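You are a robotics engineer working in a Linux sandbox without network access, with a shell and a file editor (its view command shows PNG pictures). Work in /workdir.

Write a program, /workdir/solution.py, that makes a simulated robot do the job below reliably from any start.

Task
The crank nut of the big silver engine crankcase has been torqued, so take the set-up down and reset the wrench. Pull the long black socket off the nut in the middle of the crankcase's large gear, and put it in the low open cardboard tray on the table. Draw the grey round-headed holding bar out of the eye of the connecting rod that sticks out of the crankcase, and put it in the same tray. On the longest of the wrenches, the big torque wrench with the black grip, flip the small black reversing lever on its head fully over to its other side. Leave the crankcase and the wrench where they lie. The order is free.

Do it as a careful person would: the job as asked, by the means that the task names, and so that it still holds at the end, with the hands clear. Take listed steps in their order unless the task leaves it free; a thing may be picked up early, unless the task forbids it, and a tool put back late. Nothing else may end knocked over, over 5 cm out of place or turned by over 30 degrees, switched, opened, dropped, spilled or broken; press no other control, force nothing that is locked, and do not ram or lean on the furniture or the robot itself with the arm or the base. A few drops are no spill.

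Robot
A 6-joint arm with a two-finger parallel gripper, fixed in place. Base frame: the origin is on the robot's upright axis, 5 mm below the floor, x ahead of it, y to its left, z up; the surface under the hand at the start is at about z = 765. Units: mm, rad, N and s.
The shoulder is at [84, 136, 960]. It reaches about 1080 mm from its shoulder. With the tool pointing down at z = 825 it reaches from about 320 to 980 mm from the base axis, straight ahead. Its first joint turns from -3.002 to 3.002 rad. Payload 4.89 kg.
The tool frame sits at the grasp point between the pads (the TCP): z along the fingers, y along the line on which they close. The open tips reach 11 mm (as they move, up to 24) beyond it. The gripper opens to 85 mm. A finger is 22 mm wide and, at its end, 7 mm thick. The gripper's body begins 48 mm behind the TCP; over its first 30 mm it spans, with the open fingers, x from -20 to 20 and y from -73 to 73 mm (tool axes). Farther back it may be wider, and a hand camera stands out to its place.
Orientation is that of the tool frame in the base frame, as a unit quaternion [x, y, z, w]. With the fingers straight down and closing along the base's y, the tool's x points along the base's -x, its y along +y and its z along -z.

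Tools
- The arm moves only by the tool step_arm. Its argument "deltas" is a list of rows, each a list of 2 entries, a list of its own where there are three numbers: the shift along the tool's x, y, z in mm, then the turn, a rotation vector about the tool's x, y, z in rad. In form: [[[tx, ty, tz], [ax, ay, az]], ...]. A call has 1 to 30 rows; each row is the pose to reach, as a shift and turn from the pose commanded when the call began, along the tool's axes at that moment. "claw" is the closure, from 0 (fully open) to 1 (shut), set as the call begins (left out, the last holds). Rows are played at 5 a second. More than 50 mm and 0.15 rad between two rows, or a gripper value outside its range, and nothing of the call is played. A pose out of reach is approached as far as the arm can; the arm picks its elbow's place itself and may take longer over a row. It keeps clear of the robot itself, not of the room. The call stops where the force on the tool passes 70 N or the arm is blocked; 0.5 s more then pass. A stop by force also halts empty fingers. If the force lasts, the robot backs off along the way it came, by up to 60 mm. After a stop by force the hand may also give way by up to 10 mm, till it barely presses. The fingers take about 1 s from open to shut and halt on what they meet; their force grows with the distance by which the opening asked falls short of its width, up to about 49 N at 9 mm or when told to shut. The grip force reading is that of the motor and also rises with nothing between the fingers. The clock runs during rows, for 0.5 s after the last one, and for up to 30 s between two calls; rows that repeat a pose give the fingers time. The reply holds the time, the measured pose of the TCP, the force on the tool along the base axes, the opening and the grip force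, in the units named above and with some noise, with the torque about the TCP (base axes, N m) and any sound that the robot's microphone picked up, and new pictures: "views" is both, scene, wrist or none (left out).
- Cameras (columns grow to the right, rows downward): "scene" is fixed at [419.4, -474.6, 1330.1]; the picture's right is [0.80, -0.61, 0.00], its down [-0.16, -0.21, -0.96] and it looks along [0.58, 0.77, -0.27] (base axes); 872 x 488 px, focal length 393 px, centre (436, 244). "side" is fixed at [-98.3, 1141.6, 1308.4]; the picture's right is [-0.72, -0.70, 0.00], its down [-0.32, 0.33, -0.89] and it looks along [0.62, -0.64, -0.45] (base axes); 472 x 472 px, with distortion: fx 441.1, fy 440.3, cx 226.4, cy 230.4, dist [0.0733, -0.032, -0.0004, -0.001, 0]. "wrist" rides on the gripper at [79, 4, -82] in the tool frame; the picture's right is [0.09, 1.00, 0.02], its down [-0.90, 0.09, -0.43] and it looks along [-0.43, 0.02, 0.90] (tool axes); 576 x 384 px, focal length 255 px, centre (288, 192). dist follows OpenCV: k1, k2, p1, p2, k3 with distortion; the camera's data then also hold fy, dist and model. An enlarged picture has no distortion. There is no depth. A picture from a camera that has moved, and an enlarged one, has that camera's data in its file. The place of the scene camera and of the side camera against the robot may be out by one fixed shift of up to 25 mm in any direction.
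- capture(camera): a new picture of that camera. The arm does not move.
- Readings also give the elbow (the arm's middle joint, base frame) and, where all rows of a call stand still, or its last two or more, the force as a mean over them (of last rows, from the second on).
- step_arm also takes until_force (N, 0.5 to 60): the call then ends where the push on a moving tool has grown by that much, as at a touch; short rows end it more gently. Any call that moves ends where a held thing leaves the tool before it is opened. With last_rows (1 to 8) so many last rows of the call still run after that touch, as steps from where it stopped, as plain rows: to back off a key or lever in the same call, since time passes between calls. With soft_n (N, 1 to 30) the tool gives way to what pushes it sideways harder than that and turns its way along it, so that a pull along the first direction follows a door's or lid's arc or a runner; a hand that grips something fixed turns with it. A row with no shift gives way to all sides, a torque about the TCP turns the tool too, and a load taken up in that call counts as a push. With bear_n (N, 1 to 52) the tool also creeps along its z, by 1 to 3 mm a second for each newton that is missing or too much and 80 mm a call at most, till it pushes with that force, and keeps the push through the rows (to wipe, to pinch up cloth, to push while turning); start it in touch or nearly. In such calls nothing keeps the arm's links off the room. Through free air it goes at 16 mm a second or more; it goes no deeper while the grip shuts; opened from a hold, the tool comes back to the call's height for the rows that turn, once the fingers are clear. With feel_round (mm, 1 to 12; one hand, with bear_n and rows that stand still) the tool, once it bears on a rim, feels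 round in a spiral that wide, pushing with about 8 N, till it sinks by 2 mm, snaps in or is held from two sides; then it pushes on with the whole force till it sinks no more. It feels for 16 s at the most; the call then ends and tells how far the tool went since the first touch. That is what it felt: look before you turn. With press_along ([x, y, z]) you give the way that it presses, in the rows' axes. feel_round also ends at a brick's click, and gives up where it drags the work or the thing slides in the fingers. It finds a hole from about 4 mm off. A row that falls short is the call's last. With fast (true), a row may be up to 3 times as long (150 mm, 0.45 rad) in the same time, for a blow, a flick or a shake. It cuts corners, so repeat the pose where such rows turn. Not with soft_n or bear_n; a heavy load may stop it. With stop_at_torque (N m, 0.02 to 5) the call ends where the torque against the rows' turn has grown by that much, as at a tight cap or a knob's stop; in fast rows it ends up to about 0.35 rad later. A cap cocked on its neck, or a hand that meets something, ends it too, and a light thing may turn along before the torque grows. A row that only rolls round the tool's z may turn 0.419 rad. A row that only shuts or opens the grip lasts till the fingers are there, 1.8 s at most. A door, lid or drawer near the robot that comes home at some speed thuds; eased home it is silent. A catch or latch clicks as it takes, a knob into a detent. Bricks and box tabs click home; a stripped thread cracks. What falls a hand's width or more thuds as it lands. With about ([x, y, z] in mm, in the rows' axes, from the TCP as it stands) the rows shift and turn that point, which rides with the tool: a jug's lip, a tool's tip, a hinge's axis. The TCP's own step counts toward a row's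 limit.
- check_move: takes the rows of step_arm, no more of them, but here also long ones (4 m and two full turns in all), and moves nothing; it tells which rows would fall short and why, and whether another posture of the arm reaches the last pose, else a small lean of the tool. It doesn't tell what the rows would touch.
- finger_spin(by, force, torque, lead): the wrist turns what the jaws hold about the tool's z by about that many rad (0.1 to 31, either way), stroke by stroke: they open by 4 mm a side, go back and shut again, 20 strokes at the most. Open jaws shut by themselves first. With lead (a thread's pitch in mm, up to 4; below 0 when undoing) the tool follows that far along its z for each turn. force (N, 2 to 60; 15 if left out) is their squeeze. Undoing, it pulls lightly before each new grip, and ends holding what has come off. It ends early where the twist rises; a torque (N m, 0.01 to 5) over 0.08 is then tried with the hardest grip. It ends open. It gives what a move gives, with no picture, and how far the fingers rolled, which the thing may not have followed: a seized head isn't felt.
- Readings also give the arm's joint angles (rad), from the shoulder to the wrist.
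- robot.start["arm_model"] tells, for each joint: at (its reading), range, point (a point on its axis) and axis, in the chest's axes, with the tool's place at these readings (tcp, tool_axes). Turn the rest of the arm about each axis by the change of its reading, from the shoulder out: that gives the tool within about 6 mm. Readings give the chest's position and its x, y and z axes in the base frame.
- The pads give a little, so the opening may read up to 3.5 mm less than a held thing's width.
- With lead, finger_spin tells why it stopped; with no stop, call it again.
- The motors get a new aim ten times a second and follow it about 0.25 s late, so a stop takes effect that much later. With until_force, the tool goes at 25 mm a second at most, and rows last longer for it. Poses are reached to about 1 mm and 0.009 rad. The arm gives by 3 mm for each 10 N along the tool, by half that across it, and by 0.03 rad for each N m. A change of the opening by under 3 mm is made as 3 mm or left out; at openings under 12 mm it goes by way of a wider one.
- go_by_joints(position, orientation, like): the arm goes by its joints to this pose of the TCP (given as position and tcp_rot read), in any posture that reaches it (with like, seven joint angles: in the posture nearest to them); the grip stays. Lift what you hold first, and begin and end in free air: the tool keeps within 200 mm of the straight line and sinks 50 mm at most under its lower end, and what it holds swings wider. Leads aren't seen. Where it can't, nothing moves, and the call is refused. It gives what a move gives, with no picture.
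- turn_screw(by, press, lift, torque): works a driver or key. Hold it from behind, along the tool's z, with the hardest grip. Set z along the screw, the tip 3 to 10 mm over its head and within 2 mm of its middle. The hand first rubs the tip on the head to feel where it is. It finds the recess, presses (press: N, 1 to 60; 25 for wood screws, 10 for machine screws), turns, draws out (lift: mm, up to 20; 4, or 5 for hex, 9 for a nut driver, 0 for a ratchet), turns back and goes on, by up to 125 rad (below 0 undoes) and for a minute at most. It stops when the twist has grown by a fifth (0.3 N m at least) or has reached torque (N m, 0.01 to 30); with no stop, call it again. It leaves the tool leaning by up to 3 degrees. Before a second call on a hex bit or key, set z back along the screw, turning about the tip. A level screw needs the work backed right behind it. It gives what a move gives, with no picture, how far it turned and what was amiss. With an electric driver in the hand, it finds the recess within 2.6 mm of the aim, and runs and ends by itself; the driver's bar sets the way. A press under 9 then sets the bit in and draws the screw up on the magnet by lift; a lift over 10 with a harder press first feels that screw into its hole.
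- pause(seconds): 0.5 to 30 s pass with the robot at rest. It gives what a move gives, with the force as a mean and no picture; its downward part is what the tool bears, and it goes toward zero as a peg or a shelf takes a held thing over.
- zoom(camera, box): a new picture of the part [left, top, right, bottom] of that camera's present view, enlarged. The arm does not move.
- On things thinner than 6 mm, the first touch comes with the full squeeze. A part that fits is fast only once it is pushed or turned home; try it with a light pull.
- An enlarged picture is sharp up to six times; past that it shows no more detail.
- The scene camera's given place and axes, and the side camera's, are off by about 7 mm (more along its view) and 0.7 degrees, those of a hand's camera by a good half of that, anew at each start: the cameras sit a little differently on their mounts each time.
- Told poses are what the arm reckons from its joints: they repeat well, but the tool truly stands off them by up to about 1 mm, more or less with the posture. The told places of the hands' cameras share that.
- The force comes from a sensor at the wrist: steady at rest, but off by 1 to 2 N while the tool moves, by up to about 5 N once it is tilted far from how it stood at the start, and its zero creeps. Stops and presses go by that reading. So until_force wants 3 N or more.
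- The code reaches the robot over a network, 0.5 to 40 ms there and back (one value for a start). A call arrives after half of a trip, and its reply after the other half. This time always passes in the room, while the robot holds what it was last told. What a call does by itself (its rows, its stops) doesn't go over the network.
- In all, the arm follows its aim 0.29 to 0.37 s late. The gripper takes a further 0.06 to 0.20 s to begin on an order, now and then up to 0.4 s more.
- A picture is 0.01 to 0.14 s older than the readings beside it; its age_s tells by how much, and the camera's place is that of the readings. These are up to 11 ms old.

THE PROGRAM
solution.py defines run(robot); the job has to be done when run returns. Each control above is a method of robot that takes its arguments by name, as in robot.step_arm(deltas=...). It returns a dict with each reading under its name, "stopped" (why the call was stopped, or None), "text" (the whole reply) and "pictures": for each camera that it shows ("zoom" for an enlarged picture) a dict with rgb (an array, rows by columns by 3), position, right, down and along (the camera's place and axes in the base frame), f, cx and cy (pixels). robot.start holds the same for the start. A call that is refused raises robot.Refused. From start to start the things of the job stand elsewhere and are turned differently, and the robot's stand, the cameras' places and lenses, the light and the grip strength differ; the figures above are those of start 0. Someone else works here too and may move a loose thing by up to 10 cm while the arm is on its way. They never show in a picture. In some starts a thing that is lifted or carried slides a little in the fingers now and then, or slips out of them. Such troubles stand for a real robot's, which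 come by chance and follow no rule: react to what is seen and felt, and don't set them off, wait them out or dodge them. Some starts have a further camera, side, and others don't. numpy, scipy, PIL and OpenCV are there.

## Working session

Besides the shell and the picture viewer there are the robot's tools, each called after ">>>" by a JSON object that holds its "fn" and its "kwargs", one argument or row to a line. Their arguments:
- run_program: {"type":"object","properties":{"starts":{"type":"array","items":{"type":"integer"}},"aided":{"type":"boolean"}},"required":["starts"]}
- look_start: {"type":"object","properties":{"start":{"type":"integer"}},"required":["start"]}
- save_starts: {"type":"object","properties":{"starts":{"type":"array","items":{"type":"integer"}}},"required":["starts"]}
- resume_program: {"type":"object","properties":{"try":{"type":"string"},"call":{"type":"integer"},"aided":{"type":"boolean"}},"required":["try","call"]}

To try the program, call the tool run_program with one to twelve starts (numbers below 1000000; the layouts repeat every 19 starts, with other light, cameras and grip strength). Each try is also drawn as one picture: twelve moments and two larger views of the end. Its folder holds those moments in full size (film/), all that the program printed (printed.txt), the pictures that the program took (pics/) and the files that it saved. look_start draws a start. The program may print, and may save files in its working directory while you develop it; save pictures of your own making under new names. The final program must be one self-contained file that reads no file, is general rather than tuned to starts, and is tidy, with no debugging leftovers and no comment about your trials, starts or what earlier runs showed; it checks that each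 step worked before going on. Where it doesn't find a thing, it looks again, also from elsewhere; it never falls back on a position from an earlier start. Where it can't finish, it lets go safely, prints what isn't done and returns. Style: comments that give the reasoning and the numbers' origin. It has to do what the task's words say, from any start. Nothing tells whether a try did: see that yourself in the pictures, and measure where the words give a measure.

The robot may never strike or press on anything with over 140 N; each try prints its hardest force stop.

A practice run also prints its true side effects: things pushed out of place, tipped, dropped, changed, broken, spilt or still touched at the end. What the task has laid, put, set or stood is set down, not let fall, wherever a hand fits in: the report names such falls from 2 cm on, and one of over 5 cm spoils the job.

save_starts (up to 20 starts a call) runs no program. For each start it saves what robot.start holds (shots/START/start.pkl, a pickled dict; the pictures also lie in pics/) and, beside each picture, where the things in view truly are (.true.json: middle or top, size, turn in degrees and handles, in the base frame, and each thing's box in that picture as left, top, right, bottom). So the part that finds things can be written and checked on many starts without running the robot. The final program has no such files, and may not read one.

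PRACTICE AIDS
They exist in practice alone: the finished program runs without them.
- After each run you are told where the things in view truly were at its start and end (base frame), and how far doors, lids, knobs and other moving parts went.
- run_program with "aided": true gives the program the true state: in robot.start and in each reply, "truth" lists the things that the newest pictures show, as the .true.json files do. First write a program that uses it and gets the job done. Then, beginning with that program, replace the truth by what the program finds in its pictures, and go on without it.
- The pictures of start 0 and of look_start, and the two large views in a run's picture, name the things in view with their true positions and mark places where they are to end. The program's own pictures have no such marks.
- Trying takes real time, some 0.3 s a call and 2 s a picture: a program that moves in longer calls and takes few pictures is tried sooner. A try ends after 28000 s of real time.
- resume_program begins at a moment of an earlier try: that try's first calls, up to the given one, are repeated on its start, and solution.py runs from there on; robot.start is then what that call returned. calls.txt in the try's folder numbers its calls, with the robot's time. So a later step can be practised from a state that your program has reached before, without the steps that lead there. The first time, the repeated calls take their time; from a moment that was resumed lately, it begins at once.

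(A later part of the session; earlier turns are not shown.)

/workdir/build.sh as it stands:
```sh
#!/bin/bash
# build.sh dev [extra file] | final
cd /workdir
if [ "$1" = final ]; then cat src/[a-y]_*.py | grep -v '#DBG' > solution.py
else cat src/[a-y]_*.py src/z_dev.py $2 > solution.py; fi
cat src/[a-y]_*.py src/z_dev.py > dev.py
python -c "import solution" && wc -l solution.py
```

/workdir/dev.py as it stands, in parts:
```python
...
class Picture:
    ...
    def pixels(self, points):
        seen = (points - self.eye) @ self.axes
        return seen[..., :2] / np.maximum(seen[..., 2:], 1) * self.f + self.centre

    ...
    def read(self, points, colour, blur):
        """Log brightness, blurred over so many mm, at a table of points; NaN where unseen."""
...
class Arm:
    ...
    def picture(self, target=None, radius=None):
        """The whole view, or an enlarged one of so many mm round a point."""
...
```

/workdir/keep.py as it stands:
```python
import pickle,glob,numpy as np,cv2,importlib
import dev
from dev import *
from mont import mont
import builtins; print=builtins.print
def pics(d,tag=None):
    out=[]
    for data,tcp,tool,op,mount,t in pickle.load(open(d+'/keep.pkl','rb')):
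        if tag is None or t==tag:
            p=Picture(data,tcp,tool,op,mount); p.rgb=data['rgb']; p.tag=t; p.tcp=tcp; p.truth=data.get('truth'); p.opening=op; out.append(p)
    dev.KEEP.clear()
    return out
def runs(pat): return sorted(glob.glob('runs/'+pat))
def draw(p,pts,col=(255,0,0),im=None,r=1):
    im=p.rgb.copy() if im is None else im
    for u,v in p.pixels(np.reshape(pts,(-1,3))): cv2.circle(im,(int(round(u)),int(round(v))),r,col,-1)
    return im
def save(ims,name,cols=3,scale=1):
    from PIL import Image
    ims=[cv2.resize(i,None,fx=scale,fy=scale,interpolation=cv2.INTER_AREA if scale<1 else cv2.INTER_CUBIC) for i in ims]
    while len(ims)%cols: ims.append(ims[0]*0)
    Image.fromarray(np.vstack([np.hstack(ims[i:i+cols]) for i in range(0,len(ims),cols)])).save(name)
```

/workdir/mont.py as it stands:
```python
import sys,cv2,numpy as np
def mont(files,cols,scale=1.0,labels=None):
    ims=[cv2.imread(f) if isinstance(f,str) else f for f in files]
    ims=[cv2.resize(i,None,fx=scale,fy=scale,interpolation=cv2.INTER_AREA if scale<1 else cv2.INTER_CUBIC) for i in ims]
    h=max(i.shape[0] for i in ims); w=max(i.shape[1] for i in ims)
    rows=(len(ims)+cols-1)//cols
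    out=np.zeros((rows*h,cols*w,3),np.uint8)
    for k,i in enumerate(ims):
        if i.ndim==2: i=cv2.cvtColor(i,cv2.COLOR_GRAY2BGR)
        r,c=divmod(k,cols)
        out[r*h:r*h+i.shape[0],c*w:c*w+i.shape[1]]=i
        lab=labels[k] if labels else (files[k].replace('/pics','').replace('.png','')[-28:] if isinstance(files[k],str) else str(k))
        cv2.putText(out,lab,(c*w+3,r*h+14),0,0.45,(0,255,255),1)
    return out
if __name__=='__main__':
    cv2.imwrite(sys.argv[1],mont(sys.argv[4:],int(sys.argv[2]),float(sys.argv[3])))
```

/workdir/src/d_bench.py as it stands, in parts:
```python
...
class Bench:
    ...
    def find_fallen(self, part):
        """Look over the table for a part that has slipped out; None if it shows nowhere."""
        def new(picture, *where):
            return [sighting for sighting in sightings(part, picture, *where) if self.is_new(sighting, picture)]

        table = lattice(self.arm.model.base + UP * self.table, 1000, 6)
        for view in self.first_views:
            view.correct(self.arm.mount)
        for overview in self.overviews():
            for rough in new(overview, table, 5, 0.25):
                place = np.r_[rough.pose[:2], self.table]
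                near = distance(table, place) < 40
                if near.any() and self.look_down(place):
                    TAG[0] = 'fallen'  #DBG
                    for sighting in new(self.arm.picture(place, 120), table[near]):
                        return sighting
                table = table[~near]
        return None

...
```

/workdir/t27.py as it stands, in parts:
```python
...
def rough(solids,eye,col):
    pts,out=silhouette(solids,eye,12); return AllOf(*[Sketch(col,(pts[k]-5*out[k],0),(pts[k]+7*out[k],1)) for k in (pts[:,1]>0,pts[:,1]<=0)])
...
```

>>> {"fn": "run_program", "kwargs": {
  "starts": [128,129,162,163,164],
  "aided": true
}}

```text
start 128: the program ran to its end; ended at 812 s after 393 calls; force stops 0; side effects: holding bar was dropped, not set down; picture: runs/023_start128/film.png
truly, at the start (base frame, mm): deep socket middle [842.0, 96.0, 961.0], turned -114.0 degrees; card tray top [521.0, 724.0, 764.0], turned -65.0 degrees; crank holding bar middle [830.0, -6.0, 899.0], turned -117.0 degrees
truly, at the end (base frame, mm): deep socket middle [539.0, 689.0, 781.0], turned -65.0 degrees; card tray top [521.0, 724.0, 764.0], turned -65.0 degrees; crank holding bar middle [759.0, 117.0, 785.0], turned 137.0 degrees; large torque wrench reversing lever middle [833.0, 299.0, 787.0], turned to -0.0 degrees (shut 0.0, open 50.0); crank nut middle [856.0, 88.0, 930.0], turned -114.0 degrees; large starter gear middle [862.0, 85.0, 916.0], turned to 0.0 degrees (shut 0.0, open 360.0); small idler gear middle [923.0, 102.0, 937.0], turned to -0.0 degrees (shut 0.0, open 360.0); connecting rod middle [845.0, 24.0, 877.0], turned to -12.3 degrees (shut 0.0, open 360.0); crankshaft middle [879.0, 74.0, 876.0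], turned to -0.2 degrees (shut 0.0, open 360.0); bottle cap middle [990.0, -77.0, 948.0], turned -127.0 degrees; chain tensioner guide middle [886.0, -65.0, 874.0], turned to -0.0 degrees (shut 0.0, open 12.0); cam chain middle [868.0, -15.0, 842.0], turned to -1.5 degrees (shut -100.0, open 100.0); cam chain middle [842.0, -10.0, 830.0], turned to 1.4 degrees (shut -100.0, open 100.0); cam chain middle [818.0, -5.0, 818.0], turned to -5.6 degrees (shut -100.0, open 100.0); cam chain middle [797.0, -1.0, 808.0], turned to -3.1 degrees (shut -100.0, open 100.0); iced tea bottle middle [990.0, -77.0, 857.0], turned -127.0 degrees
truly, parts that move: large torque wrench reversing lever turns from 0 (shut) to 50 (open) degrees: -0 at the start, -0 to -0 on the way, -0 at the end; large starter gear turns from 0 (shut) to 360 (open) degrees: 0 at the start, 0 to 0 on the way, 0 at the end; small idler gear turns from 0 (shut) to 360 (open) degrees: -0 at the start, -0 to -0 on the way, -0 at the end; crankshaft turns from 0 (shut) to 360 (open) degrees: -0.2 at the start, -0.2 to -0.2 on the way, -0.2 at the end; connecting rod turns from 0 (shut) to 360 (open) degrees: -12.3 at the start, -12.3 to -12.3 on the way, -12.3 at the end; cam chain turns from -100 (shut) to 100 (open) degrees: -1.5 at the start, -1.5 to -1.5 on the way, -1.5 at the end; cam chain turns from -100 (shut) to 100 (open) degrees: 1.4 at the start, 1.4 to 1.4 on the way, 1.4 at the end; chain tensioner guide turns from 0 (shut) to 12 (open) degrees: -0 at the start, -0 to -0 on the way, -0 at the end
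PLAN {'socket': 0.7, 'holding bar': 50}
Setback: the part has slipped out of the fingers.
Setback: the part has slipped out of the fingers.
Setback: the fingers missed the holding bar.
Setback: the fingers missed the holding bar.
Setback: the fingers missed the holding bar.
Setback: the fingers missed the holding bar.
Not done: the holding bar is not seen in the tray.

start 129: the program ran to its end; ended at 682 s after 358 calls; force stops 0; side effects: deep socket on the floor; deep socket was dropped, not set down; holding bar was dropped, not set down; crank holding bar was let fall 14 cm into its place; picture: runs/023_start129/film.png
truly, at the start (base frame, mm): deep socket middle [861.0, 67.0, 966.0], turned -106.0 degrees; card tray top [557.0, 657.0, 769.0], turned -120.0 degrees; crank holding bar middle [862.0, -36.0, 904.0], turned -110.0 degrees; paint can middle [471.0, 310.0, 844.0], turned 149.0 degrees
truly, at the end (base frame, mm): deep socket middle [342.0, 454.0, 22.0], turned -67.0 degrees; card tray top [552.0, 658.0, 769.0], turned -121.0 degrees; crank holding bar middle [525.0, 678.0, 780.0], turned -123.0 degrees; low cardboard tray middle [552.0, 658.0, 790.0], turned -121.0 degrees; can lid middle [876.0, 599.0, 948.0], turned -14.0 degrees
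truly, parts that move: large starter gear turns from 0 (shut) to 360 (open) degrees: 0 at the start, 0 to 0 on the way, 0 at the end; small idler gear turns from 0 (shut) to 360 (open) degrees: -0 at the start, -0 to -0 on the way, -0 at the end; crankshaft turns from 0 (shut) to 360 (open) degrees: -0.2 at the start, -0.2 to -0.2 on the way, -0.2 at the end; connecting rod turns from 0 (shut) to 360 (open) degrees: -12.3 at the start, -12.3 to -12.3 on the way, -12.3 at the end; cam chain turns from -100 (shut) to 100 (open) degrees: -1.5 at the start, -1.5 to -1.5 on the way, -1.5 at the end; cam chain turns from -100 (shut) to 100 (open) degrees: 1.4 at the start, 1.4 to 1.4 on the way, 1.4 at the end; chain tensioner guide turns from 0 (shut) to 12 (open) degrees: -0 at the start, -0 to -0 on the way, -0 at the end; cam chain turns from -100 (shut) to 100 (open) degrees: -5.5 at the start, -5.6 to -5.5 on the way, -5.6 at the end
PLAN {'socket': 90, 'holding bar': 'tray'}
Setback: the part has slipped out of the fingers.
Setback: the hand met something on its way to the socket.
Setback: the fingers missed the socket.
Setback: the fingers missed the socket.
Setback: the fingers missed the socket.
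Setback: the part has slipped out of the fingers.
Not done: the socket is not seen in the tray.

start 162: the program ran to its end; ended at 676 s after 356 calls; force stops 0; side effects: deep socket on the floor; deep socket was dropped, not set down; holding bar was dropped, not set down; picture: runs/023_start162/film.png
truly, at the start (base frame, mm): deep socket middle [748.0, -444.0, 953.0], turned -153.0 degrees; card tray top [745.0, 108.0, 756.0], turned -134.0 degrees; crank holding bar middle [674.0, -517.0, 891.0], turned -157.0 degrees; large torque wrench reversing lever middle [870.0, -282.0, 779.0], turned to -0.0 degrees (shut 0.0, open 50.0)
truly, at the end (base frame, mm): deep socket middle [414.0, 219.0, 9.0], turned 75.0 degrees; card tray top [745.0, 108.0, 756.0], turned -134.0 degrees; crank holding bar middle [725.0, 132.0, 767.0], turned 134.0 degrees; large torque wrench reversing lever middle [869.0, -281.0, 779.0], turned to -0.0 degrees (shut 0.0, open 50.0); low cardboard tray middle [745.0, 108.0, 778.0], turned -134.0 degrees
truly, parts that move: large torque wrench reversing lever turns from 0 (shut) to 50 (open) degrees: -0 at the start, -0 to -0 on the way, -0 at the end; large starter gear turns from 0 (shut) to 360 (open) degrees: 0 at the start, 0 to 0 on the way, 0 at the end; small idler gear turns from 0 (shut) to 360 (open) degrees: -0 at the start, -0 to -0 on the way, -0 at the end; crankshaft turns from 0 (shut) to 360 (open) degrees: -0.2 at the start, -0.2 to -0.2 on the way, -0.2 at the end; connecting rod turns from 0 (shut) to 360 (open) degrees: -12.3 at the start, -12.3 to -11.7 on the way, -11.7 at the end; cam chain turns from -100 (shut) to 100 (open) degrees: -1.5 at the start, -1.5 to -1.5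 on the way, -1.5 at the end; cam chain turns from -100 (shut) to 100 (open) degrees: 1.4 at the start, 1.4 to 1.4 on the way, 1.4 at the end; chain tensioner guide turns from 0 (shut) to 12 (open) degrees: -0 at the start, -0 to -0 on the way, -0 at the end
PLAN {'socket': 0.4, 'holding bar': 90}
Setback: the part has slipped out of the fingers.
Setback: the fingers missed the socket.
Setback: the fingers missed the socket.
Setback: the fingers missed the socket.
Setback: the fingers missed the socket.
Setback: the part has slipped out of the fingers.
Not done: the socket is not seen in the tray.

start 163: the program ran to its end; ended at 301 s after 140 calls; force stops 0; side effects: deep socket was dropped, not set down; deep socket was let fall 16 cm into its place; picture: runs/023_start163/film.png
truly, at the start (base frame, mm): deep socket middle [849.0, 193.0, 961.0], turned -112.0 degrees; card tray top [633.0, 715.0, 764.0], turned 1.0 degrees; crank holding bar middle [840.0, 90.0, 899.0], turned -115.0 degrees; large torque wrench reversing lever middle [833.0, 395.0, 787.0], turned to -0.0 degrees (shut 0.0, open 50.0)
truly, at the end (base frame, mm): deep socket middle [677.0, 714.0, 780.0], turned -178.0 degrees; card tray top [633.0, 715.0, 764.0], turned 1.0 degrees; crank holding bar middle [605.0, 715.0, 774.0], turned 111.0 degrees; large torque wrench reversing lever middle [835.0, 394.0, 787.0], turned to 0.0 degrees (shut 0.0, open 50.0); lube cap middle [433.0, 611.0, 851.0], turned 107.0 degrees; assembly lube bottle middle [433.0, 611.0, 806.0], turned 107.0 degrees; low cardboard tray middle [633.0, 715.0, 785.0], turned 1.0 degrees; measuring jug middle [495.0, 438.0, 833.0], turned 60.0 degrees; can lid middle [913.0, 721.0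, 943.0], turned -19.0 degrees; lid middle [528.0, 1038.0, 976.0], turned -86.0 degrees
truly, parts that move: large torque wrench reversing lever turns from 0 (shut) to 50 (open) degrees: -0 at the start, -0 to -0 on the way, 0 at the end; large starter gear turns from 0 (shut) to 360 (open) degrees: 0 at the start, 0 to 0 on the way, 0 at the end; small idler gear turns from 0 (shut) to 360 (open) degrees: -0 at the start, -0 to -0 on the way, -0 at the end; crankshaft turns from 0 (shut) to 360 (open) degrees: -0.2 at the start, -0.2 to -0.2 on the way, -0.2 at the end; connecting rod turns from 0 (shut) to 360 (open) degrees: -12.3 at the start, -12.3 to -12.3 on the way, -12.3 at the end; cam chain turns from -100 (shut) to 100 (open) degrees: -1.5 at the start, -1.5 to -1.5 on the way, -1.5 at the end; cam chain turns from -100 (shut) to 100 (open) degrees: 1.4 at the start, 1.4 to 1.4 on the way, 1.4 at the end; chain tensioner guide turns from 0 (shut) to 12 (open) degrees: -0 at the start, -0 to -0 on the way, -0 at the end
PLAN {'socket': 'tray', 'holding bar': 0.7}
Setback: the part has slipped out of the fingers.
Setback: the part has slipped out of the fingers.
Done: socket and bar are in the tray, the lever is over.

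start 164: the program ran to its end; ended at 292 s after 144 calls; force stops 0; side effects: holding bar was dropped, not set down; crank holding bar was let fall 17 cm into its place; picture: runs/023_start164/film.png
truly, at the start (base frame, mm): deep socket middle [612.0, 604.0, 954.0], turned -67.0 degrees; card tray top [49.0, 680.0, 758.0], turned -96.0 degrees; crank holding bar middle [679.0, 525.0, 892.0], turned -70.0 degrees; large torque wrench reversing lever middle [457.0, 735.0, 780.0], turned to -0.0 degrees (shut 0.0, open 50.0); lube cap middle [173.0, 435.0, 844.0], turned 179.0 degrees; assembly lube bottle middle [173.0, 435.0, 799.0], turned 179.0 degrees; large torque wrench setting grip middle [550.0, 385.0, 772.0], turned to 0.0 degrees (shut 0.0, open 270.0)
truly, at the end (base frame, mm): deep socket middle [90.0, 675.0, 774.0], turned 174.0 degrees; card tray top [49.0, 679.0, 758.0], turned -96.0 degrees; crank holding bar middle [13.0, 683.0, 768.0], turned -141.0 degrees; large torque wrench reversing lever middle [458.0, 735.0, 780.0], turned to 0.0 degrees (shut 0.0, open 50.0); lube cap middle [173.0, 435.0, 844.0], turned 179.0 degrees; low cardboard tray middle [49.0, 679.0, 779.0], turned -96.0 degrees; assembly lube bottle middle [173.0, 435.0, 799.0], turned 179.0 degrees
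truly, parts that move: large torque wrench reversing lever turns from 0 (shut) to 50 (open) degrees: -0 at the start, -0 to -0 on the way, 0 at the end; large torque wrench setting grip turns from 0 (shut) to 270 (open) degrees: 0 at the start, 0 to 0 on the way, 0 at the end; large starter gear turns from 0 (shut) to 360 (open) degrees: 0 at the start, -0.3 to 0 on the way, -0.3 at the end; small idler gear turns from 0 (shut) to 360 (open) degrees: -0 at the start, -0 to 1.3 on the way, 1.3 at the end; crankshaft turns from 0 (shut) to 360 (open) degrees: -0.2 at the start, -0.2 to -0.2 on the way, -0.2 at the end; connecting rod turns from 0 (shut) to 360 (open) degrees: -12.3 at the start, -12.3 to -12.3 on the way, -12.3 at the end; cam chain turns from -100 (shut) to 100 (open) degrees: -1.5 at the start, -1.5 to -1.5 on the way, -1.5 at the end; cam chain turns from -100 (shut) to 100 (open) degrees: 1.4 at the start, 1.4 to 1.4 on the way, 1.4 at the end
PLAN {'socket': 25, 'holding bar': 'tray'}
Setback: the part has slipped out of the fingers.
Setback: the part has slipped out of the fingers.
Done: socket and bar are in the tray, the lever is over.
```

```bash
cd /workdir
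grep -E "TRUE deep|spot socket|new\?|PRINT|stopped in|DROPPED" runs/023_start129/log.txt | cut -c1-170 | head -40 | tail -32; echo; grep -E "TRUE crank|spot hold|new\?|PRINT|DROPPED" runs/023_start128/log.txt | cut -c1-170 | sed -n 8,24p; cat > t44.py <<'EOF'
from keep import *
P=pics('runs/023_start128')
O=[p for p in P if p.tag=='overview']; C=[p for p in P if p.tag=='case']
def crop(p,pt,r=60):
    u,v=p.pixels(np.array(pt,float)); return cv2.resize(cv2.getRectSubPix(p.rgb,(3*r,2*r),(float(u),float(v))),(576,384),interpolation=cv2.INTER_CUBIC)
save([crop(O[-10],(759,117,785)),cv2.resize(C[-1].rgb,(576,384))],'v/a.png',2,0.9)
EOF
python t44.py
```

```text
new? [716.98 318.36 804.29  -0.37] [0.6451129111227415, 0.7646162133341547, 0.7250103400413522]
new? [709.14 319.62 781.79   0.47] [0.6912736799962526, 0.7448241963015221, 0.7034241919716361]
new? [662.7  -84.07 781.79   1.15] [0.514962833352926, 0.6392388024292184, 0.6021075657070212]
spot socket [(0.34, 1, array([709.34, 322.12, 781.79,   0.47])), (0.32, 0, array([686.16, 308.74, 804.29,   0.04])), (0.28, 0, array([714.19, 324.91, 804.29,  -0.  ]))]
new? [709.34 322.12 781.79   0.47] [0.6963843010277863, 0.7444044415226279, 0.7122005665361271]
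new? [686.16 308.74 804.29   0.04] [0.6826504915075002, 0.728644818975003, 0.6956207914101199]
new? [714.19 324.91 804.29  -0.  ] [0.7141984419996381, 0.7669368772104489, 0.7349126581036793]
new? [661.32 -85.48 781.79   1.13] [0.5196767202102425, 0.62610047452406, 0.6113167423721625]
spot socket [(0.39, 1, array([666.54, -79.27, 781.79,   1.14])), (0.31, 1, array([710.86, 319.01, 781.79,   0.44])), (0.28, 1, array([907.99, 166.55, 781.79,   2.93]))]
new? [666.54 -79.27 781.79   1.14] [0.5443915417443996, 0.6316219609557812, 0.5962881476158334]
new? [710.86 319.01 781.79   0.44] [0.6769332476025812, 0.734465772858825, 0.68862647047955]
new? [907.99 166.55 781.79   2.93] [0.047135518774790594, 0.15410396884365804, 0.04424060795052628]
spot socket [(0.12, 1, array([876.68, 164.95, 781.79,   1.23])), (0.12, 1, array([890.58, 136.79, 781.79,   1.14])), (0.07, 0, array([868.17, 138.32, 804.29,  -0.08]))]
spot socket [(0.3, 1, array([665.82, -79.95, 781.79,   1.14])), (0.28, 1, array([661.98, -86.62, 781.79,   1.14])), (0.26, 0, array([937.69, -64.75, 804.29,   0.11]))]
new? [665.82 -79.95 781.79   1.14] [0.5228364596312727, 0.6149141518141604, 0.5885944256556573]
new? [661.98 -86.62 781.79   1.14] [0.480049716981601, 0.6216387374873539, 0.5845898990812095]
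new? [937.69 -64.75 804.29   0.11] [0.15965019643970496, 0.2901121936997332, -0.03341636958265307]
spot socket [(0.43, 0, array([952.29, -52.1 , 804.29,  -0.17])), (0.23, 1, array([954.58, -29.96, 781.79,   1.48])), (0.21, 1, array([971.19, -41.23, 781.79,   3.36]))]
new? [952.29 -52.1  804.29  -0.17] [0.054255440003467444, 0.30938507983242314, 0.2104791702030879]
  #80 t=157.5 n=12 {'until_force': 8} [920.6, -73.9, 912.0] F [-0.5, 1.2, 0.7] w 48.30 g 0.00 ["stopped in row 12: the force on the tool changed by as much as was asked; 
PRINT Setback: the hand met something on its way to the socket.
spot socket [(0.27, 0, array([660.5 , 655.89, 807.95,   0.44])), (0.22, 1, array([453.52, 667.01, 785.45,   1.04])), (0.17, 0, array([440.06, 652.51, 807.95,  -0.32]))]
spot socket [(0.4, 0, array([693.27, 304.06, 803.95,  -0.36])), (0.36, 1, array([719.79, 324.9 , 781.45,   0.5 ])), (0.28, 1, array([662.81, -84.  , 781.45,   1.14]))]
new? [693.27 304.06 803.95  -0.36] [0.5966067556911532, 0.7411471444414915, 0.6991790005095422]
new? [719.79 324.9  781.45   0.5 ] [0.6936968218801207, 0.7465358060643569, 0.7135753086971268]
new? [662.81 -84.   781.45   1.14] [0.5055562965104193, 0.6400619406881732, 0.599235946801931]
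new? [710.74 321.02 781.45   0.47] [0.6918991382856189, 0.7474293396423234, 0.7079690359312116]
new? [727.53 321.75 803.95  -0.26] [0.6153635987102324, 0.7618130809556719, 0.7284552938486825]
spot socket [(0.36, 1, array([711.28, 323.32, 781.45,   0.5 ])), (0.34, 1, array([717.56, 327.2 , 781.45,   0.49])), (0.31, 0, array([714.88, 325.04, 803.95,  -0.  ]))]
new? [711.28 323.32 781.45   0.5 ] [0.6952023139302005, 0.7436181602167692, 0.7125922646430211]
new? [717.56 327.2  781.45   0.49] [0.7020861328447843, 0.7462272390391843, 0.7193191884059477]
new? [714.88 325.04 803.95  -0.  ] [0.712753337327936, 0.7653690096531784, 0.7339412880360726]

new? [652.63 503.81 776.37   3.04] [-0.022914579118713675, -0.0032231868477010386, -0.010645470471442113, 0.010247594529911004, 0.011918989696425523, 0.01598171428603447,
new? [644.86 484.3  776.37   3.02] [-0.07717733788845238, -0.010458406616744017, -0.03966611398492962, -0.01919936565484034, -0.002837174735823479, -0.02097008988048545, 
   TRUE crank holding bar [808.0, 11.0, 939.0] -118.00 33
DROPPED at [789.4  20.3 983.4] 0.00
   TRUE crank holding bar [759.0, 117.0, 785.0] 137.00 104
PRINT Setback: the part has slipped out of the fingers.
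spot holding bar [(0.19, 0, array([530.1 , 683.93, 779.57,   3.61])), (0.17, 1, array([525.69, 680.73, 774.57,   0.45])), (0.17, 1, array([564.73, 698.89, 774.57,   3.57]
spot holding bar [(0.49, 1, array([764.75, 116.15, 770.57,   2.  ])), (0.37, 0, array([762.07, 122.79, 775.57,   5.09])), (0.25, 0, array([ 995.33, -178.88,  775.57,    3
new? [764.75 116.15 770.57   2.  ] [0.00023814677828998886, 0.0, 0.21195726397550285, 0.2213053032314694, 0.22406650857783497, 0.20397316381412814, 0.20949457563597504, 0
new? [762.07 122.79 775.57   5.09] [6.317548346648892e-05, 0.0, 0.2146001687614767, 0.2214077542806949, 0.21797637270502251, 0.20384655582950273, 0.2063621695529796, 0.18
spot holding bar [(0.24, 0, array([758.4 , 118.49, 775.57,   2.18])), (0.13, 0, array([771.45,  82.78, 775.57,   1.37])), (0.12, 1, array([767.46,  80.98, 770.57,   4.62]
spot holding bar [(0.18, 1, array([789.14, 141.35, 770.57,   1.18])), (0.15, 0, array([791.53, 145.86, 775.57,   1.23])), (0.14, 1, array([725.72, 131.14, 770.57,   4.11]
spot holding bar [(0.26, 0, array([681.77,  56.5 , 775.57,   1.03])), (0.25, 0, array([802.69, 561.4 , 775.57,   2.86])), (0.23, 1, array([ 899.57, -163.35,  770.57,   -0
new? [681.77  56.5  775.57   1.03] [0.0, 0.0, 0.6942710189579843, 0.6857883232361429, 0.6536984060194457, 0.6836505238400306, 0.6122984547161068, 0.6220349715294817, 0.69
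new? [802.69 561.4  775.57   2.86] [0.0600709819916866, 0.0, 0.5084464934632008, 0.6302178900293404, 0.5176142940258827, 0.6391951210057358, 0.0, 0.0, 0.4244135856233414]
spot holding bar [(0.23, 1, array([ 873.83, -168.09,  770.57,   -0.11])), (0.22, 1, array([ 874.33, -168.17,  770.57,   -0.12])), (0.22, 0, array([1017.06, -184.72,  775.
spot holding bar [(0.26, 0, array([661.26,  25.63, 775.57,   1.  ])), (0.22, 1, array([ 919.68, -178.83,  770.57,   -0.12])), (0.21, 1, array([ 880.37, -175.17,  770.57, 
```

View /workdir/v/a.png

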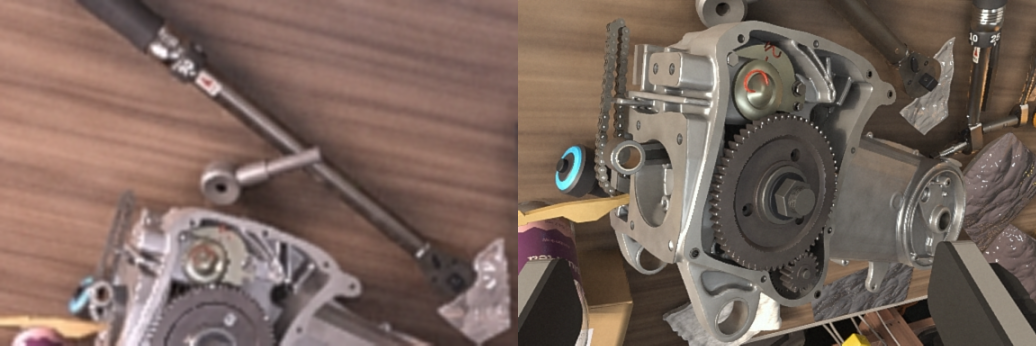

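```bash
cd /workdir && python - <<'EOF'
p='src/d_bench.py'; s=open(p).read()
s=s.replace('''                    for sighting in new(self.arm.picture(place, 120), table[near]):
                        return sighting
''','''                    # Both views count, since in either the crankcase may hide some of the part.
                    found = new(self.arm.picture(place, 120), table[near], 2, max(0.2, 0.72 - rough.score))
                    if found:
                        return found[0]
''')
open(p,'w').write(s)
EOF
./build.sh dev
```

```text
1217 solution.py
```

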